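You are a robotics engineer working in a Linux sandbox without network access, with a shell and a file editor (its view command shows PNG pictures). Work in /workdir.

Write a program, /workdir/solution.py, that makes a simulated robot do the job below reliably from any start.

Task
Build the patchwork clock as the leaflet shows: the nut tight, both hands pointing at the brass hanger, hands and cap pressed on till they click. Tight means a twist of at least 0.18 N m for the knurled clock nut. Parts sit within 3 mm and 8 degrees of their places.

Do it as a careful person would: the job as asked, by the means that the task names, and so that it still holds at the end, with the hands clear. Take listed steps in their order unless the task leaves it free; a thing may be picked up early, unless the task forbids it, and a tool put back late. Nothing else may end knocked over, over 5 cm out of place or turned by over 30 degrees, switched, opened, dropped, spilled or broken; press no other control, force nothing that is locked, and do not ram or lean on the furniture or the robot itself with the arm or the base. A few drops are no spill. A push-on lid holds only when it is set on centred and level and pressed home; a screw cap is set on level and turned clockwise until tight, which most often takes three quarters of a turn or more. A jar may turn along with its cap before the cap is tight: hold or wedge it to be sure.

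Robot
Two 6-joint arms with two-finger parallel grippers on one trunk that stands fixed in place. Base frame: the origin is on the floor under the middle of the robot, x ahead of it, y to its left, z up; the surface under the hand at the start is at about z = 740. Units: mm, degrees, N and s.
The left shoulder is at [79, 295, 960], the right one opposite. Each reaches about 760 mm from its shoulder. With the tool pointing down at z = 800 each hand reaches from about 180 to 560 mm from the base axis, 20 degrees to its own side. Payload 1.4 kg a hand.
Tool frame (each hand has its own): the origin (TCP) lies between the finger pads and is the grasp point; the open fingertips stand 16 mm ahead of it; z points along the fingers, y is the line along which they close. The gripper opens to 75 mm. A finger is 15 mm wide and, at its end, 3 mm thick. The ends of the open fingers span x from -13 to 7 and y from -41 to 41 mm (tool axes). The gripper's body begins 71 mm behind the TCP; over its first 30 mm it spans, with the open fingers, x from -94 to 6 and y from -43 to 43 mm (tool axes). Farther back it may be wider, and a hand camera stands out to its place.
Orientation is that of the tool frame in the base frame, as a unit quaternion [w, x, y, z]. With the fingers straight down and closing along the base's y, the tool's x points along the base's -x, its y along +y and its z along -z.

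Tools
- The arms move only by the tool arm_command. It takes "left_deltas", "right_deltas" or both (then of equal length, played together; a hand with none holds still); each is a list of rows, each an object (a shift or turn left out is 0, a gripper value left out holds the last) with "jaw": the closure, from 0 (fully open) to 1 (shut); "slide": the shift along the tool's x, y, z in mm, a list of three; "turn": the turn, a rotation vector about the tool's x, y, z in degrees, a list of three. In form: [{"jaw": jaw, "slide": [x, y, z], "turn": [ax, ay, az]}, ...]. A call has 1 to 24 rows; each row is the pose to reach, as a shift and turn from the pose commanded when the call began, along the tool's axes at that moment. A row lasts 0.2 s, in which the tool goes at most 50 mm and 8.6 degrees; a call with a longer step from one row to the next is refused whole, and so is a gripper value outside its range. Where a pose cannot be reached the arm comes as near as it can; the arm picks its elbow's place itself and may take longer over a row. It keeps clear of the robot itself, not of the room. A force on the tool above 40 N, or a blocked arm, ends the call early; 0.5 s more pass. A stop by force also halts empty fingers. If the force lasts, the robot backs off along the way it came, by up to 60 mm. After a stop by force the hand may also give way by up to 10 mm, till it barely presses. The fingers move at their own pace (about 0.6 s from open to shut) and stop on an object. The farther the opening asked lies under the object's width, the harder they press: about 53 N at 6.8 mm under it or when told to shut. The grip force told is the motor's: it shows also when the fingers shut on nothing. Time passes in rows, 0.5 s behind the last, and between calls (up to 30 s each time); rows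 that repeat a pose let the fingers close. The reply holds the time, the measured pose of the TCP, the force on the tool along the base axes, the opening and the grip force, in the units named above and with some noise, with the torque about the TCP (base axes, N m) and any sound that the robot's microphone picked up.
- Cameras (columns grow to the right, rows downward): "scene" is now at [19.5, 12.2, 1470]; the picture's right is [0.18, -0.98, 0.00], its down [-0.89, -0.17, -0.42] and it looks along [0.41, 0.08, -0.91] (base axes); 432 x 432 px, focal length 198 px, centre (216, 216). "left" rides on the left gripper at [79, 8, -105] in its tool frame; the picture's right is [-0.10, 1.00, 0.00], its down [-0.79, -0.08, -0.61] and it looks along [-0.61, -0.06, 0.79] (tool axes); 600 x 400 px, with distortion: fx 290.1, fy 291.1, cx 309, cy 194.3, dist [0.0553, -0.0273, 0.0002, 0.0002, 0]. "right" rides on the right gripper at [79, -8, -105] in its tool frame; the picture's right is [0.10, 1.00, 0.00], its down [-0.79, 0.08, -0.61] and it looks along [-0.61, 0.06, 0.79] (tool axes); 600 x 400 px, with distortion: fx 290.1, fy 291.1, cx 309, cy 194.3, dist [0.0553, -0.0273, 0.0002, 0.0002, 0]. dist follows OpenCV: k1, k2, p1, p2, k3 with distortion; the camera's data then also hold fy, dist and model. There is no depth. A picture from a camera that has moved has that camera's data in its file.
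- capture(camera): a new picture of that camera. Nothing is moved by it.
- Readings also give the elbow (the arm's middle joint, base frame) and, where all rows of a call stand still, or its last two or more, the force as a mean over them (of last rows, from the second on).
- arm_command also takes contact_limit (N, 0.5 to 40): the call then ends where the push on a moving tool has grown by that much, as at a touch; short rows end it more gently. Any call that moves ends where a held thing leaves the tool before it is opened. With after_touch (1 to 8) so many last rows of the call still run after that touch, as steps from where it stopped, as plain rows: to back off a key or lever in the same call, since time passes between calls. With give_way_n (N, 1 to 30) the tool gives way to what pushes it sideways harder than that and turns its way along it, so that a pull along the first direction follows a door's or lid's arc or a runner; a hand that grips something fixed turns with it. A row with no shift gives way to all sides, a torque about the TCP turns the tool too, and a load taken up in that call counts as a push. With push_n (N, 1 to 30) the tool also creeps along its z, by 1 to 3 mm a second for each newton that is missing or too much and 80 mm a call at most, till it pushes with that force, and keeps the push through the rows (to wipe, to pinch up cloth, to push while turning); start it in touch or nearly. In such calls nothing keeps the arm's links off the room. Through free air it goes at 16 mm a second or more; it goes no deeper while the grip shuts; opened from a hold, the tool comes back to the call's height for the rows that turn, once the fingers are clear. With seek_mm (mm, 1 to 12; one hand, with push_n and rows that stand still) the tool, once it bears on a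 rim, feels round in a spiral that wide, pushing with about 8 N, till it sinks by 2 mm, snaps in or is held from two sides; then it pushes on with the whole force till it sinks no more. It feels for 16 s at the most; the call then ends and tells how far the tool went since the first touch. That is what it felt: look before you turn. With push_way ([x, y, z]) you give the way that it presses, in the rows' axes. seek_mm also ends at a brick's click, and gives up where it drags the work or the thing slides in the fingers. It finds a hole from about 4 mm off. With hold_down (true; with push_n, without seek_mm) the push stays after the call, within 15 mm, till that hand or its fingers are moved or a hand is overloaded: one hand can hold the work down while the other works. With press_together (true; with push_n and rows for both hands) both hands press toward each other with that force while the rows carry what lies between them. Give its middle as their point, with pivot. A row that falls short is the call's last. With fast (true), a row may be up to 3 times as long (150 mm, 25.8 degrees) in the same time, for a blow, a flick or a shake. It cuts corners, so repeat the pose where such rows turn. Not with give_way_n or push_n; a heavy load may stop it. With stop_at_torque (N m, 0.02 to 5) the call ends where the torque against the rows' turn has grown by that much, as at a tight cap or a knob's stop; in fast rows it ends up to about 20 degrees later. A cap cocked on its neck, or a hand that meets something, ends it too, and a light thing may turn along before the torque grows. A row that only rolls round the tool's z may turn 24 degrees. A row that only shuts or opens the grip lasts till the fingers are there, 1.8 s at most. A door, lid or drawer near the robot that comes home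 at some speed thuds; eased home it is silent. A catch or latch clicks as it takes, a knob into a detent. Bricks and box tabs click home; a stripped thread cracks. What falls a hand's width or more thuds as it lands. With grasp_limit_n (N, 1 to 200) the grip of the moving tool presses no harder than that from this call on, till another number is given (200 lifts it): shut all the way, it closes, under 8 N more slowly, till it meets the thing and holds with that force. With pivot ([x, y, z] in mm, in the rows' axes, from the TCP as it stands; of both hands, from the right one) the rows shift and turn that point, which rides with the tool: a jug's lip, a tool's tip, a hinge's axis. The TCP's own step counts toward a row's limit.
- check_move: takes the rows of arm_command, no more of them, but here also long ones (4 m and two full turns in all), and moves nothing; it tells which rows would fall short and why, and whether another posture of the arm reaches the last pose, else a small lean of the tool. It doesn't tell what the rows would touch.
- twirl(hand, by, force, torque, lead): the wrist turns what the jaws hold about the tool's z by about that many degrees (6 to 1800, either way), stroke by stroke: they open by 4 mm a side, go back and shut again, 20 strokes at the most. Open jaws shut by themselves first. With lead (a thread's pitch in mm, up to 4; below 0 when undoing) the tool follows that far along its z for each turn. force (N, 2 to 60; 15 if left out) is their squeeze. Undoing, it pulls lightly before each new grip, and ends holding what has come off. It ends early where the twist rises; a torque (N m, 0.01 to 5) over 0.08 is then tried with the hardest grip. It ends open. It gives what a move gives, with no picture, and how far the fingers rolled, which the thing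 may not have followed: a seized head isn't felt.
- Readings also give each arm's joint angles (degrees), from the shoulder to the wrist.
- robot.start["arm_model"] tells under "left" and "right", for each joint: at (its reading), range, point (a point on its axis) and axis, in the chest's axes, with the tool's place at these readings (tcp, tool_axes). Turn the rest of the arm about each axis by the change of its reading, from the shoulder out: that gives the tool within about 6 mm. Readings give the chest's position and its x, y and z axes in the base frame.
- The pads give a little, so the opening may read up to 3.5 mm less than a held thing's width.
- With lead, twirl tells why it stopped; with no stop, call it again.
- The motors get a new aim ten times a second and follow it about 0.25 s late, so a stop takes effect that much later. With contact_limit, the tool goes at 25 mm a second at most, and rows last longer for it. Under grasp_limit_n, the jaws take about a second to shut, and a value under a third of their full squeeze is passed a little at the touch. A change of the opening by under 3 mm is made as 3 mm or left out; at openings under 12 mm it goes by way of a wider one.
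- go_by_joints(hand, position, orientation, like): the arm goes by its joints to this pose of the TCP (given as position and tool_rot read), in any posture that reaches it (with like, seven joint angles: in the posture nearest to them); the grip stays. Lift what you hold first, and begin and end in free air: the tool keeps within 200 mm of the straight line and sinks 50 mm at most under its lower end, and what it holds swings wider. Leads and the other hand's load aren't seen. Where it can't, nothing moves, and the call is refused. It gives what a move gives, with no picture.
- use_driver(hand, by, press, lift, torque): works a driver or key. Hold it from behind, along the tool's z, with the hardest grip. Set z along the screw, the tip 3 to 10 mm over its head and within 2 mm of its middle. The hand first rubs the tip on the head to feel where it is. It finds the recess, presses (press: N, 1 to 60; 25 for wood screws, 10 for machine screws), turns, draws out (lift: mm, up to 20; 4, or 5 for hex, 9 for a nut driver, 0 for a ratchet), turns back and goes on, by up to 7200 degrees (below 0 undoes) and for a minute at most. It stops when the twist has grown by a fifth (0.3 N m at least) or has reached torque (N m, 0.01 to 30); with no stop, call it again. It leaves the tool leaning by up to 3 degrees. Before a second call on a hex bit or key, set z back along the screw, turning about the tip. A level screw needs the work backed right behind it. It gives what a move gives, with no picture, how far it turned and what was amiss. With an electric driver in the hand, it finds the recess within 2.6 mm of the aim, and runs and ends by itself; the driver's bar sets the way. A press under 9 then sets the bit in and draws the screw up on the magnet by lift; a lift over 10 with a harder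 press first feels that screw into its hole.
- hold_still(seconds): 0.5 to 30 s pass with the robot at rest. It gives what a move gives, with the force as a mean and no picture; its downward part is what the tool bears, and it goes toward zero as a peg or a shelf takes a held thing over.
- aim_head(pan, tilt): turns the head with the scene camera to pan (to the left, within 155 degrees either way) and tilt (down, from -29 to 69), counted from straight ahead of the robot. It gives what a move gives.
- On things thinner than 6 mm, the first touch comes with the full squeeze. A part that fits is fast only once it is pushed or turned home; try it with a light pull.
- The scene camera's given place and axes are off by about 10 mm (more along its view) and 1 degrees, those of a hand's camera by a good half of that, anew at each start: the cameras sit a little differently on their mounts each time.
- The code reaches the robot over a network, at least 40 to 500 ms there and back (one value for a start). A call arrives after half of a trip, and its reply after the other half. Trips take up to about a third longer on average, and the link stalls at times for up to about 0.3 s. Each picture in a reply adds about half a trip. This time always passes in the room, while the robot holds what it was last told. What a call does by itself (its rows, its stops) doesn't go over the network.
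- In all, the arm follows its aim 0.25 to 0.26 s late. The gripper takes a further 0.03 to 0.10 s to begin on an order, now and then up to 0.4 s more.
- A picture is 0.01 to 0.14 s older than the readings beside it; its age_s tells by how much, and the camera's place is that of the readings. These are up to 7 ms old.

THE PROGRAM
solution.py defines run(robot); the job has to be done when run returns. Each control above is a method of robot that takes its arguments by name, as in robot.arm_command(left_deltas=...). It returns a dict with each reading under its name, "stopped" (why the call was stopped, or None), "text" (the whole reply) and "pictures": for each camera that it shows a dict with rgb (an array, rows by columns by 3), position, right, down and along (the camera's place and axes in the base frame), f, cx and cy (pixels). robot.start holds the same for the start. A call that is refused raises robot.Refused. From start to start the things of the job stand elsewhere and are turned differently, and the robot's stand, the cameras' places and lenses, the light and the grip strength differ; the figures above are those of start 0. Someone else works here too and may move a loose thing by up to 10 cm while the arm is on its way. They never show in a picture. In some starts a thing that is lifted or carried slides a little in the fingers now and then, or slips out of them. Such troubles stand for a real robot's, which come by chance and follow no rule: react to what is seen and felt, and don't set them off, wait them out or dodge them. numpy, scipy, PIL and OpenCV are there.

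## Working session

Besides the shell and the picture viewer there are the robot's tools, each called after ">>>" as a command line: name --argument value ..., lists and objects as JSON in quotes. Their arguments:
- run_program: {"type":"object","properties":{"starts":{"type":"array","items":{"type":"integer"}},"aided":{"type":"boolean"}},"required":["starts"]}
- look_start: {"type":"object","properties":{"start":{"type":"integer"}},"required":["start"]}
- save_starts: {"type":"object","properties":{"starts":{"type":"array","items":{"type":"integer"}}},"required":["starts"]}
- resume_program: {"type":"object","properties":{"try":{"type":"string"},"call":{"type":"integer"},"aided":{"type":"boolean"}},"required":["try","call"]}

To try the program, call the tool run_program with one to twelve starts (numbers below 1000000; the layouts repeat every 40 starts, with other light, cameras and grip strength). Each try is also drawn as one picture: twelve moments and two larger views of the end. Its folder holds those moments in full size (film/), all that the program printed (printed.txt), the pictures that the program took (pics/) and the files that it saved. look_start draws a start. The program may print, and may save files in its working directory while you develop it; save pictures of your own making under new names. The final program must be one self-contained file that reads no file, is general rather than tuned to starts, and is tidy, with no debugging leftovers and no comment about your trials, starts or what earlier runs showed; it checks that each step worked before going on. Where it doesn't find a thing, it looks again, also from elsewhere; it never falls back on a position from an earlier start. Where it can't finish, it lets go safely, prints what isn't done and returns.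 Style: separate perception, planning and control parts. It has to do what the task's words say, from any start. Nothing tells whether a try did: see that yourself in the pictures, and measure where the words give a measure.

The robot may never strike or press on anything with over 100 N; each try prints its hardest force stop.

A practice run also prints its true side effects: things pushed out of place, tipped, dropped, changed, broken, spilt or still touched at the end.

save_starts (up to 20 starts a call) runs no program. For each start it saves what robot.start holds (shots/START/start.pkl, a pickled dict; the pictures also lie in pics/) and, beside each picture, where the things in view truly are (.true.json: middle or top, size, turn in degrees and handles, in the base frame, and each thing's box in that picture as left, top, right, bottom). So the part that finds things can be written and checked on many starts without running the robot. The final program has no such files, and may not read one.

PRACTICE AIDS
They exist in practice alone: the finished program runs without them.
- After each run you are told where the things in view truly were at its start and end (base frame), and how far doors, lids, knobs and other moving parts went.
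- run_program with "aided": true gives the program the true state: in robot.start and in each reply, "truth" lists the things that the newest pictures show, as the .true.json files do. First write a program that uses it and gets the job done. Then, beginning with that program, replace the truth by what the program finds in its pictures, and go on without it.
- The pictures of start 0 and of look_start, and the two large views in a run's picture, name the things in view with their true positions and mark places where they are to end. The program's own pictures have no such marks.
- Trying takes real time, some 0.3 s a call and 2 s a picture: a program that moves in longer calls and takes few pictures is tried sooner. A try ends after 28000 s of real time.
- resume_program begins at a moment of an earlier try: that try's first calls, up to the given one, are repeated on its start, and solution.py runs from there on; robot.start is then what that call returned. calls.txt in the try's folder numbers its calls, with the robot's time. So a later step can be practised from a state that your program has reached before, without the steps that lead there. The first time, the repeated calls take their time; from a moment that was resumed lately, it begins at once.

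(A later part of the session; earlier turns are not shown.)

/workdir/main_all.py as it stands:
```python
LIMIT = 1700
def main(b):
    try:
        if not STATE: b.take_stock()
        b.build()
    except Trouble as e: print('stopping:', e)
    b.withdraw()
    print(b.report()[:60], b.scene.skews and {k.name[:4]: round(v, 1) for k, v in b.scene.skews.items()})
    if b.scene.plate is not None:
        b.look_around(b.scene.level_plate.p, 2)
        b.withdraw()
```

```bash
cd /workdir && python lint.py | grep -v "unused local"; wc -l src/*.py; df -h . | tail -1; ls runs | tail -15; cat build.py
```

```text
unused: []
unknown attrs: []
   219 src/a_geometry.py
   124 src/b_shapes.py
   679 src/c_perception.py
   610 src/d_planning.py
   314 src/e_control.py
   819 src/f_task.py
  2765 total
/dev/vda        252G   17G   65G  21% /
040_start3
040_start5
040_start9
041_start1
041_start10
041_start12
041_start13
041_start14
041_start15
041_start17
041_start18
041_start19
041_start3
041_start5
041_start9
#!/usr/bin/env python
"""build.py [main.py] [run:call ...]  ->  solution.py with the dev harness; 'final' -> the clean file"""
import sys,glob,base64,zlib,re
src=''.join(open(f).read() for f in sorted(glob.glob('/workdir/src/*.py')))
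if sys.argv[1:]==['final']:
    open('/workdir/solution.py','w').write(src);sys.exit()
main=[a for a in sys.argv[1:] if a.endswith('.py')] or ['main_all.py'];states=[]
for a in sys.argv[1:]:
    if ':' in a:
        run,n=a.split(':');d='/workdir/runs/'+run
        clock=int(re.search(r'\[%s (\d+)s\] CHECKPOINT'%n,open(d+'/log.txt').read())[1])
        states.append((clock,int(n),base64.b64encode(zlib.compress(open(f'{d}/state_{n}.pkl','rb').read())).decode()))
open('/workdir/solution.py','w').write(src+open('/workdir/harness.py').read()+'STATES=%r\n'%states+open('/workdir/hooks.py').read()+open(main[0]).read())
```

```bash
cd /workdir && cat src/f_task.py
```

```text
# ======================================================================== the job


class Hold:
    """A part in the fingers: its pose on the tool, and how surely its height there is known."""

    def __init__(self, arm, part, grip, pose, height_spread):
        self.arm, self.part, self.kind, self.grip = arm, part, part.kind, grip
        self.pose = self.expected = pose
        self.height_spread, self.width, self.agreement = height_spread, arm.opening, 0.0

    @property
    def is_empty(self):
        return self.arm.opening < 0.55 * self.width

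    @property
    def where(self):
        return self.arm.tool @ self.pose

    def tool_for(self, pose):
        return pose @ self.pose.inverse()

    def correct_height(self, error):
        """Takes a height found by touch. The camera can only have erred along its line of sight."""
        sight = self.pose.p - self.arm.mount.p
        self.pose = self.expected = self.pose.shifted(sight * error / (self.arm.tool.R[2] @ sight))
        self.height_spread = 0.25

    def fit(self, view, behind, start, spread, reaches):
        start = view.tool @ start
        closing, up = view.tool.R[:, 1], start.R[:, 2]
        axes = nearest_rotation(np.column_stack([np.cross(closing, up), closing, up]))
        return fit_part(view, self.kind, start, spread, behind, reaches, axes)

    def measure(self, view, behind=()):
        """Refits the part in the fingers, allowing for its having slid; behind: solids that may hide some of it."""
        def merit(slid):                # a part slides up or down far more readily than sideways
            return slid.agreement - 0.025 * flat_distance(slid.pose.p, view.tool(self.pose.p))

        spin = 0.1 if self.kind.is_round else 4
        fits = [self.fit(view, behind, self.expected @ level_pose([0, 0, 0], yaw),
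                         [1.5, 0.6, self.height_spread, 0.7, 1.5, spin], (4, 3, 2))
                for yaw in ((0, -9, 9) if self.kind.is_hand else [0])]
        fit = max(fits, key=lambda f: f.points * f.agreement * (1.2 if f is fits[0] else 1))
        if fit.agreement < max(0.8 * self.agreement, 0.5):
            shifts = [[-5, 0, 0], [5, 0, 0], *np.outer([-8, -4, 0, 4], view.tool.R[2])]
            slid = max((self.fit(view, behind, self.pose.shifted(shift), [1.5, 0.6, 3, 2, 8, 2 * spin], (9, 5, 3, 2))
                        for shift in shifts), key=merit)
            if merit(slid) > fit.agreement + 0.1:
                fit, self.expected, self.height_spread = slid, view.tool.inverse() @ slid.pose, 1.5
        if fit.agreement < 0.35:
            raise Trouble(f"the {self.kind.name} does not show in the fingers")
        self.pose, self.agreement = view.tool.inverse() @ fit.pose, max(fit.agreement, 0.9 * self.agreement)


class Builder:
    """Builds the clock step by step, checking each step in the hand cameras' pictures."""

    NUT_PRESS = 14.0                    # N; pressed down so hard, the plate does not turn along with the nut
    NUT_TWIST = 0.3                     # N m, well over what counts as tight
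    GRIPPED_PUSH = 28                   # N; about here a part slides in the fingers
    HAND_SKEW = 8.0                     # degrees by which a hand may miss the hanger
    TURNS = 9                           # the most that are spent on one part
    LANDINGS = 4                        # how often a part is brought down on its seat before it is gripped anew

    def __init__(self, robot):
        self.arms = [Arm(robot, side) for side in ("left", "right")]
        self.scene = Scene()
        self.hold = None
        self.haven = None               # where the held part can be put back
        self.last_seen = None           # where to begin looking for a part that has gone missing
        self.in_doubt = False           # whether the hands must be freed and the plate looked over before going on

    # ---------------------------------------------------------------- moving about

    def travel(self, arm, tool, opening=None):
        load = [filled(self.hold.pose(s), 3) for s in self.hold.kind.solids] if self.hold else []
        if not arm.in_step:
            arm.get_in_step()
        path = air_path(self.scene, arm, tool, load)
        arm.follow(path, jaw=None if opening is None else 1 - opening / FULL_OPENING)
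        if np.linalg.norm(arm.tool.p - arm.kin.forward(path[-1]).p) > 17:
            arm.get_in_step()
            raise Trouble(f"something is in the way of the {arm.side} arm")

    def park(self, arm):
        home = arm.kin.mirroring(PARKED)
        if np.linalg.norm(arm.tool.p - home.p) > 25:
            self.travel(arm, home, FULL_OPENING)

    def use(self, arm):
        for other in self.arms:
            if other is not arm:
                self.park(other)
                other.in_step = False       # a stop of one arm resets the other's command too

    # ---------------------------------------------------------------- finding things

    def look_from(self, arm, tools):
        """Pictures from those of the poses that the arm gets to."""
        views = []
        for tool in tools:
            try:
                self.use(arm)
                self.travel(arm, tool, FULL_OPENING)
                views.append(arm.look())
            except Trouble as trouble:
                print(f"{trouble}; doing without that picture")
        return views

    def sweep(self, arm, shift=0.0):
        """Pictures of this arm's half of the table, from its lookouts or from a little inboard and below them."""
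        return self.look_from(arm, [arm.kin.mirroring(q).shifted([0, arm.kin.sign * shift, -shift]) for q in LOOKOUTS])

    def take_stock(self):
        """Looks over the table, calibrates both arms on the plate and lists the parts."""
        scene, views = self.scene, {}
        self.withdraw()
        for arm in self.arms:
            views[arm] = self.sweep(arm)
            if not views[arm]:
                raise Trouble(f"the {arm.side} arm can't look over the table")
            arm.white = np.median([table_colour(view.raw) for view in views[arm]], axis=0)
            arm.mount = fit_fingers(sorted(views[arm], key=lambda view: view.tool.R[2, 2])[:4], arm.mount)
            views[arm] = [View(v.picture, v.reading, v.tool, arm.mount, v.opening, arm.white) for v in views[arm]]
        for _ in range(3):
            if self.calibrate(views):
                break
            views = {arm: self.sweep(arm, 35) for arm in self.arms}
        else:
            raise Trouble("the plate is nowhere to be seen")
        views = [view for arm in self.arms for view in views[arm]]
        scene.tape, scene.spread = find_tape(views), scene.plate(cylinder(PLATE_RADIUS, 0, 0, 12))
        self.list_parts(views, KINDS)

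    def calibrate(self, views):
        """Finds the plate in each arm's pictures and adds more of it; tells whether these agree on the arms' errors.

        The arm that looks first also looks last, so that it shows if the plate is moved in between.
        """
        scene, shots, sightings = self.scene, [], []
        found = [find_plate(view, [450, 0], 320) for arm in self.arms for view in views[arm]]
        if not any(found):
            return False
        scene.plate = max(filter(None, found), key=lambda fit: fit.points).pose
        for arm in self.arms[::-1]:
            poses = view_poses(scene, arm, scene.level_plate.p, (260, 330, 400, 470), 25)
            shots += [(arm, tool) for tool in varied(poses, 6, lambda tool, q: q * [2, 1, 1, 1, 1.5, 0.5])]
        for arm, tool in shots + shots[2:3]:
            views[arm] += self.look_from(arm, [tool])
        for arm, view in ((arm, view) for arm in self.arms for view in views[arm]):
            fit = find_plate(view, scene.plate.p, 130)
            if fit and fit.agreement > 0.6 and fit.visible > 0.5:
                fit.pose = nearest_hour(fit.pose, scene.plate.yaw)
                sightings.append((arm, view, fit))
        models, plate, agreeing = calibrate(self.arms, sightings)
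        if (len(agreeing) < len(sightings) - 1 or any((abs(kin.offsets) > 7 * kin.OFFSET_SPREADS).any() for kin in models)
                or any(sum(arm is seen_by for seen_by, _, _ in agreeing) < 4 for arm in self.arms)
                or any(view is views[self.arms[-1]][-1] for _, view, _ in set(sightings) - set(agreeing))):
            return False
        hanger = sum(hanger_votes(view, fit.pose) for _, view, fit in agreeing).argmax()
        scene.plate = plate @ Pose(R=PETAL_SEATS[hanger].R)
        for arm, kin in zip(self.arms, models):
            arm.kin = kin
            for view in views[arm]:
                view.place(kin.forward(view.reading + kin.offsets), arm.mount)
        return True

    def list_parts(self, views, kinds):
        """Adds the surest sightings of these kinds to the loose parts; doubtful ones get a closer look first."""
        scene, doubts = self.scene, dict.fromkeys(kinds, 0)

        def behind(kind):
            return scene.plate_solids() + scene.decoys(kind)

        def is_new(seen):
            return scene.missing(seen.kind) and all(flat_distance(seen.pose.p, part.pose.p) > 20 for part in scene.loose)

        for sighting in filter(is_new, gather_sightings(views, kinds, scene.level_plate, behind)):
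            kind, candidates = sighting.kind, [sighting]
            if not sighting.is_sure and doubts[kind] < 3:
                doubts[kind] += 1
                closer = self.look_around(sighting.pose.p)
                candidates = gather_sightings(views + closer, [kind], scene.level_plate, behind)
            for seen in filter(is_new, candidates):
                if seen.is_sure:
                    scene.loose.append(Part(kind, seen.pose))
                    scene.spread = np.vstack([scene.spread, seen.pose.p])

    def look_around(self, target, count=3):
        """Pictures of a place from several sides."""
        for arm in sorted(self.arms, key=lambda arm: flat_distance(arm.kin.base, target)):
            for distances in ((270, 340, 430), (400, 460, 520)):
                poses = view_poses(self.scene, arm, target, distances, 30)
                if len(poses) > 3:
                    return self.look_from(arm, varied(poses, count, lambda tool, q: unit(tool(arm.mount.p) - target)))
        return []

    def inspect(self, kind, place):
        """Looks closely around a place for missing parts of a kind, however they lie."""
        scene, views = self.scene, self.look_around(place)
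        for pose in find_strays(views, kind, scene.alike(kind), scene.plate)[:scene.missing(kind)]:
            pose = right_side_up(views, kind, pose, UP if self.last_seen is None else self.last_seen.R[:, 2])
            if pose.tilt < 20 and pose(kind.middle)[2] < TABLE_HEIGHT + kind.height / 2 + 3.5:
                pose = level_pose([*pose.p[:2], TABLE_HEIGHT], pose.yaw)
            seats = [seat for seat in scene.free_seats(kind) if np.linalg.norm(scene.plate(seat.p) - pose.p) < 7
                     and self.shows_seated(self.plate_sightings(views), kind, seat)]
            if seats:
                scene.built.append((kind, seats[0]))
            else:
                scene.loose.append(Part(kind, pose))
        self.list_parts(views, [kind])

    def search(self, kind):
        """Finds the missing parts of a kind: where something was last lost, on the plate, or anywhere else."""
        scene = self.scene
        for place in (self.last_seen, scene.level_plate):
            if scene.missing(kind) and place is not None:
                self.inspect(kind, np.array([*place.p[:2], TABLE_HEIGHT + 15]))
        self.last_seen, views = None, []
        for shift, arm in itertools.product((35, 0), self.arms):
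            if scene.missing(kind):
                fresh = self.sweep(arm, shift)
                views += fresh
                self.list_parts(views, [kind])
                for pose in find_strays(fresh, kind, scene.alike(kind), scene.plate)[:3]:
                    if scene.missing(kind):
                        self.inspect(kind, pose.p)
        if scene.missing(kind):
            self.uncover(kind)
        if not any(part.kind is kind for part in scene.loose) and scene.free_seats(kind):
            raise Trouble(f"the {kind.name} is nowhere to be seen")

    def uncover(self, kind):
        """Slides the plate off its place, and looks there for a part that may have lain under it."""
        scene = self.scene
        suspect = Part(kind, level_pose([*scene.plate.p[:2], TABLE_HEIGHT], 0))
        scene.loose.append(suspect)
        try:
            for _ in range(8):
                if not self.make_room():
                    break
        finally:
            scene.loose.remove(suspect)
        self.inspect(kind, suspect.pose.p)

    def review_plate(self):
        """Finds the plate anew and strikes off the parts that no longer sit on it."""
        scene = self.scene
        for _ in range(2):
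            views = self.look_around(scene.level_plate.p)
            plate = plate_in_views(views, scene.plate, scene.built)
            if plate is None:
                continue
            before, scene.plate = scene.plate, plate
            if flat_distance(before.p, scene.plate.p) < 30:
                sightings = self.plate_sightings(views)
                for kind, seat in scene.doubtful():
                    if sightings and not self.shows_seated(sightings, kind, seat) and kind not in scene.fast:
                        scene.built.remove((kind, seat))
                        scene.skews.pop(kind, None)
                return
        raise Trouble("the plate is nowhere to be seen")

    def plate_sightings(self, views):
        """The pictures that show the plate, each with the plate's pose as seen in it."""
        scene = self.scene
        fits = [refit_plate(view, scene.level_plate, scene.built) for view in views]
        return [(view, fit.pose) for view, fit in zip(views, fits) if fit.agreement > 0.5]

    def shows_seated(self, sightings, kind, seat):
        """Whether a sighting shows a part on its seat; for a petal, half of them must. Notes how well a hand points."""
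        scene, skews = self.scene, []
        slack = 0 if kind.is_petal or kind in scene.fast else (FREE_DROPS[kind] - seat.p[2]) / 2
        for view, plate in sightings:
            pose = plate @ seat.raised(slack)
            seen = seated_pose(view, kind, pose, scene.screens(plate, kind, pose, view.camera.p))
            if seen is not None:
                skews.append(wrap(seen.yaw - pose.yaw))
        if skews and kind.is_hand:
            scene.skews[kind] = float(np.median(skews))
        return len(skews) >= max(kind.is_petal * len(sightings) / 2, 1)

    def check_seat(self, arm, kind, seat):
        """Makes sure, from above a part that the arm has just left, that it sits in its place."""
        view = arm.look()
        self.sight_plate(view)
        if not self.shows_seated([(view, self.scene.plate)], kind, seat) and kind not in self.scene.fast:
< truncated lines 291-478 >
...r=False)
            arm.line(hold.tool_for(scene.plate @ aim.raised(2.5)), 4, free=False)
            arm.sink(hold.pose(slot), scene.plate(mouth(slot))[2] - 4)
            if self.feel_for(search, slot, mouth(slot), depth, 5):
                break
            miss = scene.plate.inverse()(hold.where(slot)) - target(slot)
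            if miss[2] > 4:
                aim = aim.shifted(-0.6 * miss * [1, 1, 0])
            else:
                aim, target = (pose.shifted((mouth.p - target.p) / 2) for pose in (aim, target))
            arm.rise(14)
        else:
            raise Trouble(f"the {hold.kind.name} does not go onto its rib")
        self.release(6)
        scene.built.append((hold.kind, seat))
        self.check_seat(arm, hold.kind, seat)

    def aim_at_shaft(self, stance):
        """Brings the held part to just over the tip of the shaft."""
        hold, arm, scene = self.hold, self.hold.arm, self.scene
        turn = scene.level_plate.R.T @ stance.pose.R
        self.travel(arm, hold.tool_for(scene.plate @ Pose(UP * (SHAFT_HEIGHT + 17), turn)))
        self.observe(near=False)
        for height in (9, 3):
            arm.line(hold.tool_for(scene.plate @ Pose(UP * (SHAFT_HEIGHT + height), turn)), 3, free=height > 5)
            self.observe()

    def thread_on(self):
        """Takes the held part down over each step of the shaft that its hole fits; tells whether it got to the end."""
        kind = self.hold.kind
        clearances = {top: kind.hole - radius for radius, top in SHAFT_STEPS if radius < kind.hole}
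        for _ in range(len(clearances) + 2):
            rest = self.lower(centring=self.height_held() > min(clearances) - 1)
            level = min([*clearances, FREE_DROPS[kind]], key=lambda level: abs(level - rest))
            if level not in clearances:
                self.sight_plate(self.hold.arm.look())
                aside = flat_distance(self.hold.where.p, self.scene.plate(UP * rest))
                return self.height_held() < level + 3 and aside < 3.5
            if not self.feel_for(Search(max(clearances[level], 0.35), 1.8), np.zeros(3), UP * level, 3.0, 10):
                break
        return False

    def lower(self, centring):
        """Takes the held part down along the shaft until it rests on something; gives its height over the plate."""
        hold, plate = self.hold, self.scene.plate
        while True:
            here = plate.inverse()(hold.where.p)
            shift = -6 * UP - centring * here * [1, 1, 0]
            hold.arm.line(hold.arm.tool.shifted(plate.R @ shift), 1.6, free=False)
            if self.height_held() > here[2] - 1.5:
                return self.height_held()

    def fit_on_shaft(self, seat, stance):
        hold, arm, scene, kind = self.hold, self.hold.arm, self.scene, self.hold.kind
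        arm.sounds = ""
        for _ in range(self.LANDINGS):
            self.aim_at_shaft(stance)
            if self.thread_on() or arm.heard_click:
                break
            arm.rise(SHAFT_HEIGHT + 12 - self.height_held())
        else:
            raise Trouble(f"the {kind.name} does not go down the shaft")
        for _ in range(3 * kind.is_hand):
            skew = wrap(hold.where.yaw - scene.plate.yaw)
            if abs(skew) < 2 or arm.heard_click:
                break
            arm.twist(hold.pose.p, -skew, 2)
            self.sight_plate(arm.look(), near=True)
        if kind is NUT:
            arm.twist(hold.pose.p, -40, 8)
        elif kind is not MEDALLION and self.push_till_click(arm, hold.pose.p, self.GRIPPED_PUSH):
            scene.fast.add(kind)
        self.release()
        scene.built.append((kind, seat))
        self.check_seat(arm, kind, seat)

    @staticmethod
    def push_till_click(arm, point, most):
        """Presses a point of the tool down harder and harder, up to so many N; tells whether something clicked."""
        try:
            for force in range(8, most + 1, 5):
                if not arm.heard_click:
                    arm.press(point, -force * UP)
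            arm.let_up(point)
        except Stopped:
            arm.get_in_step()
        return arm.heard_click

    def press_on(self, kind):
        """Presses a part that sits on the shaft home with both fingertips."""
        scene = self.scene
        stance = plan_press(scene, self.arms, kind)
        if stance is None:
            raise Trouble(f"the {kind.name} is out of reach")
        arm, start = stance.arm, scene.level_plate.inverse() @ stance.tool
        tips = stance.tool.inverse()(stance.pose(UP * kind.height))
        self.use(arm)
        self.travel(arm, (scene.plate @ start).raised(HOVER), stance.grip.span)
        self.sight_plate(arm.look())
        for height in (22, 8):
            arm.line((scene.plate @ start).raised(height), 3)
            self.sight_plate(arm.look(), near=True)
            arm.poise(tips, scene.plate(start(tips)), (height - 3, height + 3), 0.8)
        arm.sink(tips, scene.plate(start(tips))[2] - 2)
        arm.sounds = ""
        clicked = self.push_till_click(arm, tips, HARDEST_PUSH)
        arm.rise(HOVER)
        if not clicked:
            raise Trouble(f"the {kind.name} does not click")
        scene.fast.add(kind)
        arm.open(32)
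        self.check_seat(arm, kind, SEATS[kind][0])

    def reach_down(self, stance, opening):
        """Takes the open fingers down to a stance at the shaft."""
        arm, scene = stance.arm, self.scene
        on_plate = scene.level_plate.inverse() @ stance.tool
        self.use(arm)
        self.travel(arm, (scene.plate @ on_plate).raised(HOVER + 8), opening)
        self.sight_plate(arm.look())
        arm.line((scene.plate @ on_plate).raised(2), 4)

    def grip_on_shaft(self, stance, force):
        """Centres the open fingers on the shaft and shuts them; gives the gripped thing's middle on the tool."""
        arm, scene = stance.arm, self.scene
        self.sight_plate(arm.look(), near=True)
        place = scene.plate(UP * (stance.pose.p[2] - FACE_HEIGHT))
        arm.poise(stance.grip.tool.inverse().p, place, (-1.2, 1.0), 2.0)
        arm.squeeze(force)
        if abs(arm.opening - stance.grip.span + 1.2) > 3:
            raise Trouble("the fingers missed their hold at the shaft")
        return arm.tool.inverse()(place) * [1, 0, 1]

    @staticmethod
    def let_go(arm, opening, height=HOVER):
        arm.relax()
        arm.open(opening)
        arm.rise(height)

    def set_hand(self, kind):
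        """Turns a hand that sits loosely on the shaft until it points at the hanger."""
        scene, seat = self.scene, SEATS[kind][0]
        found = seat_stances(scene, self.arms, kind, seat @ level_pose(UP, scene.skews[kind]))
        if not found:
            raise Trouble(f"the {kind.name} is out of reach")
        arm = found[0].arm
        self.reach_down(found[0], 32)
        middle = self.grip_on_shaft(found[0], 200)
        arm.twist(middle, -scene.skews[kind], 2)
        self.let_go(arm, 32)
        self.check_seat(arm, kind, seat)

    def snug_up(self, arm, middle):
        """Turns the gripped nut on by a few degrees at a time; tells whether it resists as a tight one does."""
        arm.press(middle, -self.NUT_PRESS * UP)
        for _ in range(5):
            if arm.kin.margin(arm.q) < 8:
                break
            arm.twist(middle, -7, self.NUT_PRESS)
            if arm.twist_felt > self.NUT_TWIST:
                return arm.opening > 2 * NUT.radius - 4.5
        return False

    def tighten(self):
        """Turns the nut stroke by stroke, pressing the plate onto the table, until it is tight."""
        scene = self.scene
        stance, stroke = plan_strokes(scene, self.arms)
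        if stance is None:
            raise Trouble("the nut is out of reach")
        arm, start = stance.arm, stance.tool
        self.reach_down(stance, 40)
        for _ in range(3000 // stroke):
            middle = self.grip_on_shaft(stance, 200)
            arm.press(middle, -self.NUT_PRESS * UP)
            try:
                arm.twist(middle, -stroke, self.NUT_PRESS, stop_at_torque=0.2)
            except Stopped:
                arm.get_in_step()
                if self.snug_up(arm, middle):
                    break
            arm.relax()
            arm.open(40)
            start = start.shifted(scene.plate(UP * NUT_GRIP_HEIGHT) - start(middle))
            arm.twist(middle, (bearing(start.R[:, 1]) - bearing(arm.tool.R[:, 1]) + 60) % 360 - 60, end=start)
        else:
            raise Trouble("the nut does not go tight")
        scene.fast.add(NUT)
        self.let_go(arm, 40)

    def slide_plate(self, place):
        """Takes the plate by its middle and slides it over the table."""
        scene = self.scene
        stance = plan_slide(scene, self.arms, place)
        if stance is None:
            raise Trouble("the plate is out of reach")
        arm, span = stance.arm, stance.grip.span
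        self.reach_down(stance, min(span + 26, FULL_OPENING))
        self.grip_on_shaft(stance, 30)
        held, shift = arm.tool.inverse() @ scene.plate, (place - scene.plate.p) * [1, 1, 0]
        arm.line(arm.tool.shifted(shift + 5 * unit(shift)), 4, free=False)
        scene.plate = arm.tool @ held
        self.let_go(arm, span + 18, HOVER + 8)
        self.review_plate()

    def height_held(self):
        return (self.scene.plate.inverse() @ self.hold.where).p[2]

    def plan(self, kind, seats):
        """The best next carry that the robot's own body is not in the way of; None if there is none."""
        scene = self.scene
        while True:
            plan = plan_carry(scene, self.arms, [part for part in scene.loose if part.kind is kind], seats)
            if plan is None:
                return None
            self.use(plan.start.arm)
            blocked = [s for s in (plan.start, plan.end) if s.cramp
                       and not s.arm.can_reach([s.hover, s.tool.raised(18), s.tool.shifted([-4, 0, -3])], s.grip.opening)]
            if not blocked:
                return plan
            scene.blocked += blocked

    def carry(self, kind):
        """Takes a part of this kind to its seat, or to a place from which that can be done."""
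        if self.scene.missing(kind):
            self.search(kind)
            if not self.scene.free_seats(kind):
                return
        plan = self.plan(kind, self.scene.free_seats(kind))
        if plan:
            self.carry_out(plan)
        else:
            self.pull_in(next(part for part in self.scene.loose if part.kind is kind))

    def carry_out(self, plan):
        self.haven = plan.start.pose if plan.seat else plan.end.pose
        self.scene.setbacks.append(plan.start)
        self.pick(plan.part, plan.start)
        self.scene.setbacks[-1] = plan.end
        if plan.seat is None:
            self.set_down(plan.end.pose, blindly=not plan.part.on_table or plan.end.pose.tilt > 1)
        elif plan.part.kind.is_petal:
            self.fit_petal(plan.seat, plan.end)
        else:
            self.fit_on_shaft(plan.seat, plan.end)
        self.scene.setbacks.pop()

    def make_room(self):
        """Does one thing toward a better place for the plate, if it needs one; tells whether it did."""
        scene = self.scene
        place, in_the_way = plan_shift(scene, self.arms)
        if place is None:
            return False
        for part in in_the_way:
            plan = plan_righting(scene, part, pick_stances(scene, self.arms, part), [place])
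            if plan:
                self.carry_out(plan)
                return True
        self.slide_plate(place)
        return True

    def free_hands(self):
        """Backs both hands out of whatever they were doing; a part still held goes back onto the table."""
        for arm in self.arms:
            if not arm.in_step:
                arm.get_in_step()
            hold = self.hold if self.hold and self.hold.arm is arm else None
            if hold and not hold.is_empty:
                arm.rise(max(FACE_HEIGHT + SHAFT_HEIGHT + 8 - hold.where.p[2], 10) if not hold.kind.is_petal else 15)
                self.set_down(self.haven, blindly=True)
            elif hold:
                self.last_seen, self.hold = hold.where, None
            if arm.tool(FINGERTIP)[2] < FACE_HEIGHT + SHAFT_HEIGHT + 10:
                if arm.opening < FULL_OPENING - 5:
                    arm.open(arm.opening + 6)
                arm.rise(HOVER)

    def work_on(self, kind, turn):
        """Does the next thing toward finishing a step. A hand can't be turned once it has clicked home."""
        scene = self.scene
        if scene.unfinished()[:1] != [kind]:
            return
        if scene.free_seats(kind):
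            if not self.make_room():
                self.carry(kind)
        elif kind is NUT:
            self.tighten()
        elif abs(scene.skews.get(kind, 0)) > min(3.5 + 0.5 * turn, self.HAND_SKEW - 1):
            self.set_hand(kind)
        else:
            self.press_on(kind)
        self.in_doubt = kind.is_petal and MEDALLION in scene.unfinished()[:1]

    def attempt(self, step, *arguments):
        """Tries a step, after sorting things out if the one before went wrong."""
        try:
            if self.in_doubt:
                self.free_hands()
                self.review_plate()
                self.in_doubt = False
            step(*arguments)
        except Trouble as trouble:
            print(f"{trouble}; trying again")
            self.in_doubt = self.in_doubt or not isinstance(trouble, Moved)

    def build(self):
        """Finds the parts that have not shown yet, then works on the first unfinished step until all are done."""
        scene, turns = self.scene, dict.fromkeys(KINDS, 0)
        for kind in filter(scene.missing, KINDS):
            self.attempt(self.search, kind)
        while scene.unfinished():
            kind = scene.unfinished()[0]
            turns[kind] += 1
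            if turns[kind] > self.TURNS * kind.count:
                raise Trouble(f"there is no headway with the {kind.name}")
            self.attempt(self.work_on, kind, turns[kind])

    def report(self):
        left = [f"fitting the {kind.name}" for kind in self.scene.unfinished()]
        left += [f"pointing the {kind.name}" for kind, skew in self.scene.skews.items() if abs(skew) > self.HAND_SKEW]
        return "not done: " + ", ".join(left) if left else "the clock is built"

    def withdraw(self):
        """Leaves both hands empty and clear of the work."""
        for _ in range(3):
            try:
                self.free_hands()
                for arm in self.arms:
                    self.park(arm)
                return
            except Trouble as trouble:
                print(trouble)


def run(robot):
    builder = Builder(robot)
    try:
        builder.take_stock()
        builder.build()
    except Trouble as trouble:
        print(f"stopping: {trouble}")
    builder.withdraw()
    print(builder.report())
```

```bash
cd /workdir && sed -n 285,482p src/f_task.py
```

```text
    def check_seat(self, arm, kind, seat):
        """Makes sure, from above a part that the arm has just left, that it sits in its place."""
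        view = arm.look()
        self.sight_plate(view)
        if not self.shows_seated([(view, self.scene.plate)], kind, seat) and kind not in self.scene.fast:
            raise Trouble(f"the {kind.name} does not seem to sit in its place")

    def sight_part(self, arm, part):
        """Finds a part from the pose in which the arm hovers over it."""
        view, known = arm.look(), part.pose
        self.last_seen = known
        if part.on_table:
            fits = find_parts(view, part.kind, TABLE_HEIGHT, lambda p: flat_distance(p, known.p) < 130,
                              self.scene.decoys(part.kind))
            fits = [fit for fit in fits if all(flat_distance(fit.pose.p, other.pose.p) > 20
                                               for other in self.scene.loose if other is not part)]
        else:
            fits = [fit_part(view, part.kind, known, [6, 6, 2, 5, 5, 6], (), (10, 6, 3, 2))]
            fits = [fit for fit in fits if fit.agreement > 0.35]
        if not fits:
            self.scene.loose.remove(part)
            raise Moved(f"the {part.kind.name} is no longer there")
        pose = min(fits, key=lambda fit: flat_distance(fit.pose.p, known.p)).pose
        if not part.on_table:
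            part.pose, change = pose, known.step_to(pose)
            if np.linalg.norm(change[:3]) > 8 or np.linalg.norm(change[3:]) > 10:
                raise Moved(f"the {part.kind.name} has moved")
            return pose
        part.pose = level_pose([*pose.p[:2], TABLE_HEIGHT], known.yaw if part.kind.is_round else pose.yaw)
        if shows_slot(view, part.kind, part.kind.overturned(pose)) > 0.5:
            part.pose = part.kind.overturned(part.pose)
            raise Moved(f"the {part.kind.name} lies upside down")
        if flat_distance(pose.p, known.p) > 15 or abs(wrap(part.pose.yaw - known.yaw)) > 8:
            raise Moved(f"the {part.kind.name} has moved")
        return Pose(pose.p, part.pose.R)

    def sight_plate(self, view, near=False):
        """Refits the plate as this arm sees it now."""
        scene = self.scene
        others = self.hold.kind.at(view.tool @ self.hold.pose) if self.hold else []
        fits = []
        if near:
            fits.append(fit_plate(view, scene.plate, [2, 2, 1.5, 0.3, 0.3, 0.5], scene.built, others, (5, 3, 2)))
        if not fits or fits[0].agreement < 0.7:
            fits.append(refit_plate(view, scene.level_plate, scene.built, others))
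        fit = max(fits, key=lambda fit: fit.agreement)
        if fit.agreement < 0.5 or fit.points < 40:
            raise Trouble("the plate is not where it was")
        scene.plate = fit.pose

    def observe(self, near=True):
        """One picture for both the held part and the plate."""
        hold, view = self.hold, self.hold.arm.look()
        self.sight_plate(view, near)
        hold.measure(view, self.scene.screens(self.scene.plate, hold.kind, hold.where, view.camera.p))

    # ---------------------------------------------------------------- taking up and setting down

    def straddle(self, arm, kind, pose, grip):
        """Lands the open fingertips on the table, centred on a small part, and gives that part's pose."""
        for _ in range(3):
            goal = (pose @ grip.tool).raised(-grip.tips)(FINGERTIP)
            arm.poise(FINGERTIP, goal, (1.0, 5.0), 0.7)
            arm.sink(FINGERTIP, goal[2] - 4)
            view = arm.look()
            table = arm.tool(np.vstack(finger_points(PAD_OUTLINE, arm.opening)))[:, 2].min()
            start = Pose(view.on_plane(view.project(pose.p), table)[0], pose.R)
            fit = fit_part(view, kind, start, [2, 2, 0.1, 0.3, 0.3, 0.1], (), (5, 3, 2))
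            pose = fit.pose if fit.agreement > 0.45 else start
            miss = arm.tool.inverse()((pose @ grip.tool).raised(-grip.tips)(FINGERTIP))
            if abs(miss[0]) < 1.2:
                break
        return pose

    def pick(self, part, stance):
        arm, grip, kind = stance.arm, stance.grip, part.kind
        part.pose = stance.pose             # a round part counts as turned the way it is gripped
        self.use(arm)
        self.travel(arm, stance.hover, grip.opening)
        pose = self.sight_part(arm, part)
        tool = pose @ grip.tool
        away = UP - tool.R[:, 1] * tool.R[2, 1]
        rise = np.vstack(kind.at(pose))[:, 2].max() + 6 - tool(PAD_OUTLINE)[:, 2].min()
        arm.line(tool.shifted(away * max(rise, kind.height + 4)), 7)
        spread = [3, 3, kind.depth_spread, 0.3, 0.3, 0.1 if kind.is_round else 3]
        fit = fit_part(arm.look(), kind, pose, spread, self.scene.decoys(kind), (8, 4, 2))
        if fit.visible > 0.5:
            if fit.agreement < (0.45 if part.on_table else 0.25):
                raise Moved(f"the {kind.name} has moved")
            pose = fit.pose
        tool = pose @ grip.tool
        arm.line(tool.shifted(6 * away), 3)
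        self.scene.loose.remove(part)
        by_touch = part.on_table and not kind.is_petal
        if by_touch:
            pose = self.straddle(arm, kind, pose, grip)
        elif grip.exact:
            arm.poise(FINGERTIP, tool(FINGERTIP), (-1.0, 1.0), 1.0)
        else:
            arm.poise(FINGERTIP, tool(FINGERTIP), (-1.2, 2.2), 1.5)
        arm.squeeze(20 if kind.is_petal or kind is MEDALLION else 200)
        if not grip.span - (5 if grip.exact else 22) < arm.opening < grip.span + (2 if grip.exact else 12):
            raise Trouble(f"the fingers missed the {kind.name}")
        held = arm.tool.inverse() @ pose
        held.p[1] = grip.tool.inverse().p[1]
        self.hold = Hold(arm, part, grip, held, 0.25 if by_touch else 1.0)
        if fit.visible > 0.8 and part.on_table and not by_touch:
            self.hold.measure(arm.look(), self.scene.decoys(kind))
            self.hold.expected = self.hold.pose
        arm.rise(24, 1)

    def release(self, gap=8.0):
        hold, self.hold = self.hold, None
        self.last_seen = hold.where
        hold.arm.relax()
        hold.arm.open(hold.width + gap)
        hold.arm.rise(HOVER)

    def set_down(self, pose, blindly=False):
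        """Puts the held part on the table. Unless it was seen to sit well in the fingers, it must be found anew."""
        hold, arm = self.hold, self.hold.arm
        self.travel(arm, hold.tool_for(pose.raised(24)))
        if not blindly:
            hold.measure(arm.look())
        arm.line(hold.tool_for(pose.raised(5 if blindly else 3)))
        arm.sink(hold.pose.p, pose.p[2] - 5)
        if not blindly:
            self.scene.loose.append(Part(hold.kind, level_pose([*hold.where.p[:2], TABLE_HEIGHT], hold.where.yaw)))
        self.release(12)

    def pull_in(self, part):
        """Draws a part that lies too far out to be gripped toward an arm. It has to be found anew after that."""
        pull, planned = plan_pull(self.scene, self.arms, part), part.pose
        if pull is None:
            self.last_seen = part.pose
            self.scene.loose.remove(part)
            raise Trouble(f"the {part.kind.name} is out of reach")
        arm, tool, shift = pull
        self.scene.pulls.append(tool)
        self.use(arm)
        self.travel(arm, tool.shifted(0.5 * shift + 35 * UP), 0)
        tool = tool.shifted(self.sight_part(arm, part).p - planned.p)
        self.scene.loose.remove(part)
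        self.last_seen = part.pose.shifted(shift)
        arm.line(tool.raised(16))
        arm.sink(FINGERTIP, tool(FINGERTIP)[2] - 2)
        arm.wipe(FINGERTIP, shift, 4.0)
        arm.rise(HOVER)

    # ---------------------------------------------------------------- fitting parts

    def feel_for(self, search, point, mouth, depth, strokes):
        """Slides a point of the held part to and fro on a rim; tells whether it sank into the mouth beside it.

        mouth: where on the plate that seems to be; depth: how far the part can sink there.
        """
        hold, arm, scene = self.hold, self.hold.arm, self.scene
        push, corrections = (5.5, (0, 1.5)) if hold.kind.is_petal else (7.5, (-1, 1))

        def offset():
            return scene.plate.inverse()(hold.where(point)) - mouth

        search.start = None
        for count in range(strokes + 1):
            if count:
                handy = scene.plate.R.T @ np.cross(UP, hold.where(point) - arm.kin.base)
                shift = search.next_stroke(offset(), unit(handy))
                arm.drag(hold.pose(point), scene.plate.R[:, :2] @ shift, search.pull)
            arm.wiggle(hold.pose(point), push)
            if offset()[2] + arm.YIELD * push < -0.7 * depth - 0.5:
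                return True
            if hold.kind.is_petal:
                self.observe()
            else:
                self.sight_plate(arm.look(), near=True)
            if not -0.5 * depth < offset()[2] < 4:
                return offset()[2] < 0
            if not count:
                hold.correct_height(np.clip(-offset()[2], *corrections))
        return False

    def fit_petal(self, seat, stance):
        """Lands the held petal a little to the side of its neighbours, and feels for its rib from there."""
        hold, arm, scene = self.hold, self.hold.arm, self.scene
        held_seat = scene.level_plate.inverse() @ stance.pose
        slot = np.array([-6.8 if held_seat.tilt > 1 else 3.7, 0, 0])
        depth = RIB_HEIGHT - held_seat(slot)[2]
        mouth, search = held_seat.raised(depth), Search(0.4, 2.0)
        neighbours = [other for _, other in scene.built if flat_distance(other.p, seat.p) < 30]
        aim = target = mouth.shifted(sum((seat.p - other.p) / 20 + 2.5 * seat.R[:, 0] for other in neighbours))
        self.travel(arm, hold.tool_for((scene.plate @ aim).raised(18)))
        for _ in range(self.LANDINGS):
            self.observe(near=False)
            arm.line(hold.tool_for(scene.plate @ aim.raised(2.5)), 4, free=False)
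            arm.sink(hold.pose(slot), scene.plate(mouth(slot))[2] - 4)
            if self.feel_for(search, slot, mouth(slot), depth, 5):
                break
```

```bash
cd /workdir && cat main_all.py; cat hooks.py | head -120; cat harness.py | head -80
```

```text
LIMIT = 1700
def main(b):
    try:
        if not STATE: b.take_stock()
        b.build()
    except Trouble as e: print('stopping:', e)
    b.withdraw()
    print(b.report()[:60], b.scene.skews and {k.name[:4]: round(v, 1) for k, v in b.scene.skews.items()})
    if b.scene.plate is not None:
        b.look_around(b.scene.level_plate.p, 2)
        b.withdraw()
def hooks():
    def rel(b): return b.scene.plate.inverse() @ b.hold.where
    def on_seat(b):
        r = rel(b)
        if b.hold.kind.is_petal: r = min(PETAL_SEATS, key=lambda s: np.linalg.norm(s.p - r.p)).inverse() @ r
        return pz(r)
    def true_rel(b):
        T = getattr(SPY, 'truth', None) or []
        P = [t for t in T if 'plate' in t['name']]
        if not P: return ''
        y = P[0]['yaw'] + 90; P = level_pose([*(np.array(P[0]['centre'][:2]) - 15 * rot_z(y)[:2, 0]), 764], y)
        t = min(T, key=lambda t: np.linalg.norm(np.array(t['centre']) - b.hold.where.p) + 99 * (b.hold.kind.name.split()[0] not in t['name']))
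        r = P.inverse() @ level_pose(np.array(t['centre']) - UP * t['size'][2] / 2, t['yaw'] + 90)
        if b.hold.kind.is_hand: r = r @ Pose([-(b.hold.kind.radius - 9) / 2, 0, 0])
        if b.hold.kind.is_petal: r = min(PETAL_SEATS, key=lambda s: np.linalg.norm(s.p - r.p)).inverse() @ r
        return f'TRUE {r.p.round(1)} {r.yaw:.0f} tilt {t["tilt"]}'
    wrap_('Builder', 'take_stock', None, lambda r, c, b: (log('offsets', [a.kin.offsets for a in b.arms], 'plate', b.scene.plate.p, b.scene.plate.yaw), [log(' part', p.kind.name, p.pose.p, round(p.pose.yaw)) for p in b.scene.loose]))
    wrap_(None, 'plan_carry', lambda *a, **k: (checkpoint(B, 'plan ' + (a[2][0].kind.name if a[2] else '-')), time.process_time())[1],
          lambda r, c, *a, **k: log('PLAN', r and (r.part.kind.name, r.start.arm.side, 'lean', r.start.grip.lean, 'exact', r.start.grip.exact, 'cramp %.0f' % r.start.cramp, 'from', r.part.pose.p, 'to', r.end.pose.p, 'seat' if r.seat else 'RELAY', 'q', r.start.q.round(), r.end.q.round()), '%.1fs' % (time.process_time() - c)))
    wrap_('Builder', 'sight_part', lambda b, arm, part: part.pose, lambda r, c, b, arm, part: log(' sight', c.step_to(r)))
    wrap_('Hold', 'measure', None, lambda r, c, h, v, *a, **k: log('  hold', pz(h.tool_for(Pose()).inverse().inverse() @ h.grip.tool.inverse()), 'ag %.2f' % h.agreement, 'w', h.arm.opening))
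    wrap_('Builder', 'sight_plate', lambda b, *a, **k: b.scene.plate, lambda r, c, b, *a, **k: log('  plate', c.step_to(b.scene.plate), *((on_seat(b), true_rel(b)) if b.hold and not b.hold.kind.is_petal else ())))
    wrap_('Builder', 'observe', None, lambda r, c, b, *a, **k: log(' on seat', on_seat(b), true_rel(b)))
    wrap_('Arm', 'can_reach', None, lambda r, c, *a, **k: log('  can_reach', r))
    wrap_('Arm', 'step', lambda a, t, w: a.reading.copy(), lambda r, c, a, t, w: log('   step', *[f'J{j+1}{"+" if w[j] > 0 else "-"} want {t[j]:.2f} got {a.reading[j] - c[j]:.2f} (bias {a.bias[j]:.2f} lag {a.step_lag[j]:.2f})' for j in np.flatnonzero(w)], 'others %.2f' % abs((a.reading - c)[w == 0]).max()))
    wrap_('Arm', 'poise', lambda *a: SPY.n, lambda r, c, a, p, place, *x: log('  poised in', SPY.n - c, a.misses(p, place)[[0, 3]], 'gap %.1f' % (a.tool(p)[2] - place[2])))
    wrap_('Search', 'next_stroke', None, lambda r, c, s, o, h, *a: log(' STROKE from', o, 'to', s.end[:2], 'handy', h[:2]))
    wrap_('Arm', 'drag', lambda a, *x: a.reading.copy(), lambda r, c, a, p, sh, f: log('   drag pull %.1f' % f, 'moved', a.reading - c))
    wrap_('Arm', 'line', None, lambda r, c, a, goal, *x, **k: log('   line miss', goal.step_to(a.tool), 'F', a.force))
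    wrap_('Arm', 'sink', None, lambda r, c, a, p, h, *x, **k: log('  sink left %.2f' % (a.tool(p)[2] - h), B.hold and on_seat(B)))
    wrap_('Arm', 'squeeze', None, lambda r, c, a, f: log(' squeeze', a.opening))
    wrap_('Builder', 'travel', None, lambda r, c, b, a, goal, *x, **k: log('  travel miss', a.side, goal.step_to(a.tool)))
    for n in ('pick', 'set_down', 'fit_petal', 'thread_on', 'release', 'fit_on_shaft', 'free_hands', 'search', 'inspect', 'review_plate', 'sweep', 'slide_plate', 'pull_in', 'uncover', 'look_around', 'set_hand', 'tighten', 'press_on'):
        wrap_('Builder', n, lambda b, *a, n=n, **k: (log(n.upper()), n.startswith('fit') and checkpoint(b, n)), None)
    wrap_(None, 'find_strays', None, lambda r, c, v, k, *a: log(' STRAYS', k.name, [(p.p, round(p.tilt), round(p.yaw)) for p in r]))
    wrap_('Builder', 'carry')
    wrap_(None, 'plan_pull', None, lambda r, c, s, a, p: log('PULL', p.kind.name, p.pose.p, r and (r[0].side, r[0].kin.inverse(r[1]).round(), r[2].round())))
    wrap_('Arm', 'wipe', lambda a, p, *x: a.tool(p), lambda r, c, a, p, *x: log('WIPED from', c, 'to', a.tool(p), 'F', a.force))
    wrap_('Builder', 'feel_for', lambda b, s, p, m, d, n: log('FEEL', b.hold.kind.name, 'mouth z %.1f depth %.1f' % (m[2], d)), lambda r, c, b, s, p, m, *x: log('FELT', r, b.scene.plate.inverse()(b.hold.where(p)) - m, true_rel(b)))
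    wrap_('Arm', 'wiggle', lambda a, p, f: a.tool(p), lambda r, c, a, p, f: log('   wiggle moved', B.scene.plate.R.T @ (a.tool(p) - c), 'F', a.force))
    wrap_('Arm', 'get_in_step', None, lambda r, c, a: log('   in step', a.side))
    wrap_('Builder', 'lower', None, lambda r, c, b, **k: log('LOWERED', on_seat(b), true_rel(b)))
    wrap_('Hold', 'correct_height', None, lambda r, c, h, e: log('  corrected %.2f' % e))
    wrap_('Arm', 'press', None, lambda r, c, a, p, f, *x, **k: log('PRESS', f[2], 'F', a.force, 'at', B.scene.plate.inverse()(a.tool(p)), 'lead %.0f' % (a.kin.forward(a.command).p - a.kin.forward(a.reading).p)[2], 'w', a.opening))
    wrap_('Builder', 'tighten', lambda b: checkpoint(b, 'tighten'))
    wrap_('Builder', 'press_on', lambda b, k: checkpoint(b, 'press_on ' + k.name))
    wrap_('Builder', 'snug_up', None, lambda r, c, b, a, m: log('SNUG', r, '%.2f' % a.twist_felt))
    wrap_('Builder', 'calibrate', None, lambda r, c, b, v: log('CALIBRATE', r))
    wrap_('Arm', 'twist', None, lambda r, c, a, p, ang, push=0, **k: push and log('TWIST', ang, push, 'J6 defl %.2f' % (a.command - a.slack)[5], 'T', a.torque, 'F', a.force, 'w', a.opening, 'at', B.scene.plate.inverse()(a.tool(p))))
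    wrap_('Builder', 'grip_on_shaft', None, lambda r, c, b, st, f: log('GRIP', b.scene.plate.inverse()(st.arm.tool(r)), 'yaw %.1f' % b.scene.plate.yaw, tr('plate', 'd clock nut')))
    wrap_('Builder', 'shows_seated', None, lambda r, c, b, s, kind, *a, **k: log(' SEATED', kind.name, r, len(s), b.scene.skews.get(kind, '')))
    wrap_(None, 'fit_part', None, lambda r, c, v, kind, start, *a, **k: log('    fit', kind.name, fz(r), (start.inverse() @ r.pose).p, to_rotvec(start.R.T @ r.pose.R)))
    wrap_(None, 'fit_plate', None, lambda r, c, *a, **k: log('    fit plate', fz(r)) if B.scene.loose or B.scene.built else None)
HOOKS.append(hooks)
_run = run
def run(robot):
    global SPY, B, STATE
    _, STATE_N, STATE = min(STATES, key=lambda s: abs(s[0] - robot.start.get('clock', 0))) if STATES and robot.start.get('clock', 1) > 0.5 else (0, 0, None)
    SPY = Spy(robot, STATE_N); install(); t = time.process_time()
    try:
        if STATE:
            B = load_state(zlib.decompress(base64.b64decode(STATE)), SPY)
            log('RESUMED', robot.start.get('clock'))
        else:
            B = Builder(SPY)
        main(B)
    except Exception:
        log(traceback.format_exc()); print(traceback.format_exc()[-200:])
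    try: checkpoint(B, 'end')
    except Exception as e: print('no checkpoint', e)
    print('calls', SPY.n, 'clock', SPY.clock, 'cpu %.0f' % (time.process_time() - t))
def tr(*names): return [(t['centre'], t['yaw'], t['tilt']) for n in names for t in getattr(SPY, 'truth', []) if n in t['name']]


# ======================================================================== DEV HARNESS
import pickle, io, base64, time, functools, traceback, re, os, zlib
np.set_printoptions(precision=2, suppress=True, linewidth=220)
LOGF = None
def log(*a):
    global LOGF
    if LOGF is None: LOGF = open('log.txt', 'w')
    print(f'[{SPY.n} {SPY.clock:.0f}s]', *a, file=LOGF); LOGF.flush()
class Spy:
    def __init__(s, robot, n=0):
        s.truth = []; s.limit = globals().get('LIMIT', 1300)
        s.robot, s.start, s.Refused, s.n, s.pics, s.clock = robot, robot.start, robot.Refused, n, 0, 0
        s.f = open('replies.pkl', 'wb'); s.keep(('start', {}, robot.start)); s.last = robot.start
    def keep(s, item):
        name, kw, r = item
        r = dict(r); r['pictures'] = {c: {**p, 'rgb': cv2.imencode('.png', p['rgb'], [cv2.IMWRITE_PNG_COMPRESSION, 1])[1]} for c, p in r.get('pictures', {}).items()}
        pickle.dump((s.n, name, kw, r), s.f); s.f.flush()
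    def __getattr__(s, name):
        f = getattr(s.robot, name)
        def call(**kw):
            if s.n > s.limit: raise RuntimeError('call limit')
            try: r = f(**kw)
            except s.Refused as e:
                log('REFUSED', name, e); raise
            s.n += 1; s.clock = r.get('clock', s.clock); s.keep((name, kw, r)); s.last = r
            if r.get('truth'): s.truth = r['truth']
            extra = [l for l in r['text'].splitlines() if not re.match(r'^(clock|left_|right_|chest|head pan|stops so far|pictures?\b|\w+ joints allow)', l.strip()) and l.strip()]
            if name != 'capture' and (extra or r['stopped']): log('  TEXT', name, r['stopped'], ' | '.join(extra)[:400])
            return r
        return call
def _shared():
    d = {}
    for i, k in enumerate(KINDS):
        d['K%d' % i] = k
        for j, g in enumerate(GRIPS[k]): d['G%d_%d' % (i, j)] = g
        for j, g in enumerate(PINCHES[k]): d['P%d_%d' % (i, j)] = g
    for i, s in enumerate(PETAL_SEATS): d['S%d' % i] = s
    for k, s in globals().get('SEATS', {}).items():
        for j, t in enumerate(s):
            if not k.is_petal: d['T%s%d' % (k.name, j)] = t
    return d
def dump_state(b):
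    ids = {id(v): k for k, v in _shared().items() if k[0] not in 'GP'}; ids[id(SPY)] = 'robot'
    for k, v in globals().items():
        if isinstance(v, type) and v.__module__ == Pose.__module__: ids[id(v)] = 'C' + k
    class P(pickle.Pickler):
        def persistent_id(s, o): return ids.get(id(o))
    f = io.BytesIO(); P(f, 2).dump(b); return f.getvalue()
def load_state(data, robot=None):
    d = _shared(); d['robot'] = robot
    class U(pickle.Unpickler):
        def persistent_load(s, k): return globals()[k[1:]] if k[0] == 'C' else d.get(k, GRIPS[PETALS[0]][0])
    b = U(io.BytesIO(data)).load()
    for k, v in vars(Scene()).items(): vars(b.scene).setdefault(k, v)
    vars(b).setdefault('in_doubt', False)
    if b.scene.spread.shape[1] == 2: b.scene.spread = np.c_[b.scene.spread[2:], np.full(len(b.scene.spread[2:]), 740.)]
    for a in b.arms: vars(a.kin).setdefault('foot', Pose())
    return b
def checkpoint(b, tag=''):
    open('state_%d.pkl' % SPY.n, 'wb').write(dump_state(b)); log('CHECKPOINT', SPY.n, tag)
def wrap_(owner, name, before=None, after=None):
    g = globals(); f = g.get(name) if owner is None else getattr(g.get(owner), name, None)
    if f is None: return
    @functools.wraps(f)
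    def w(*a, **k):
        c = before(*a, **k) if before else None
        try: r = f(*a, **k)
        except Trouble as e:
            if not getattr(e, 'told', 0): e.told = 1; log('TROUBLE in', name, e)
            raise
        if after: after(r, c, *a, **k)
        return r
    if owner is None: g[name] = w
    else: setattr(g[owner], name, w)
def pz(p): return f'{p.p} rv{to_rotvec(p.R)}'
def fz(f): return f'ag {f.agreement:.2f} n {f.points} vis {f.visible:.2f}'
def install():
    for line in HOOKS: line()
```

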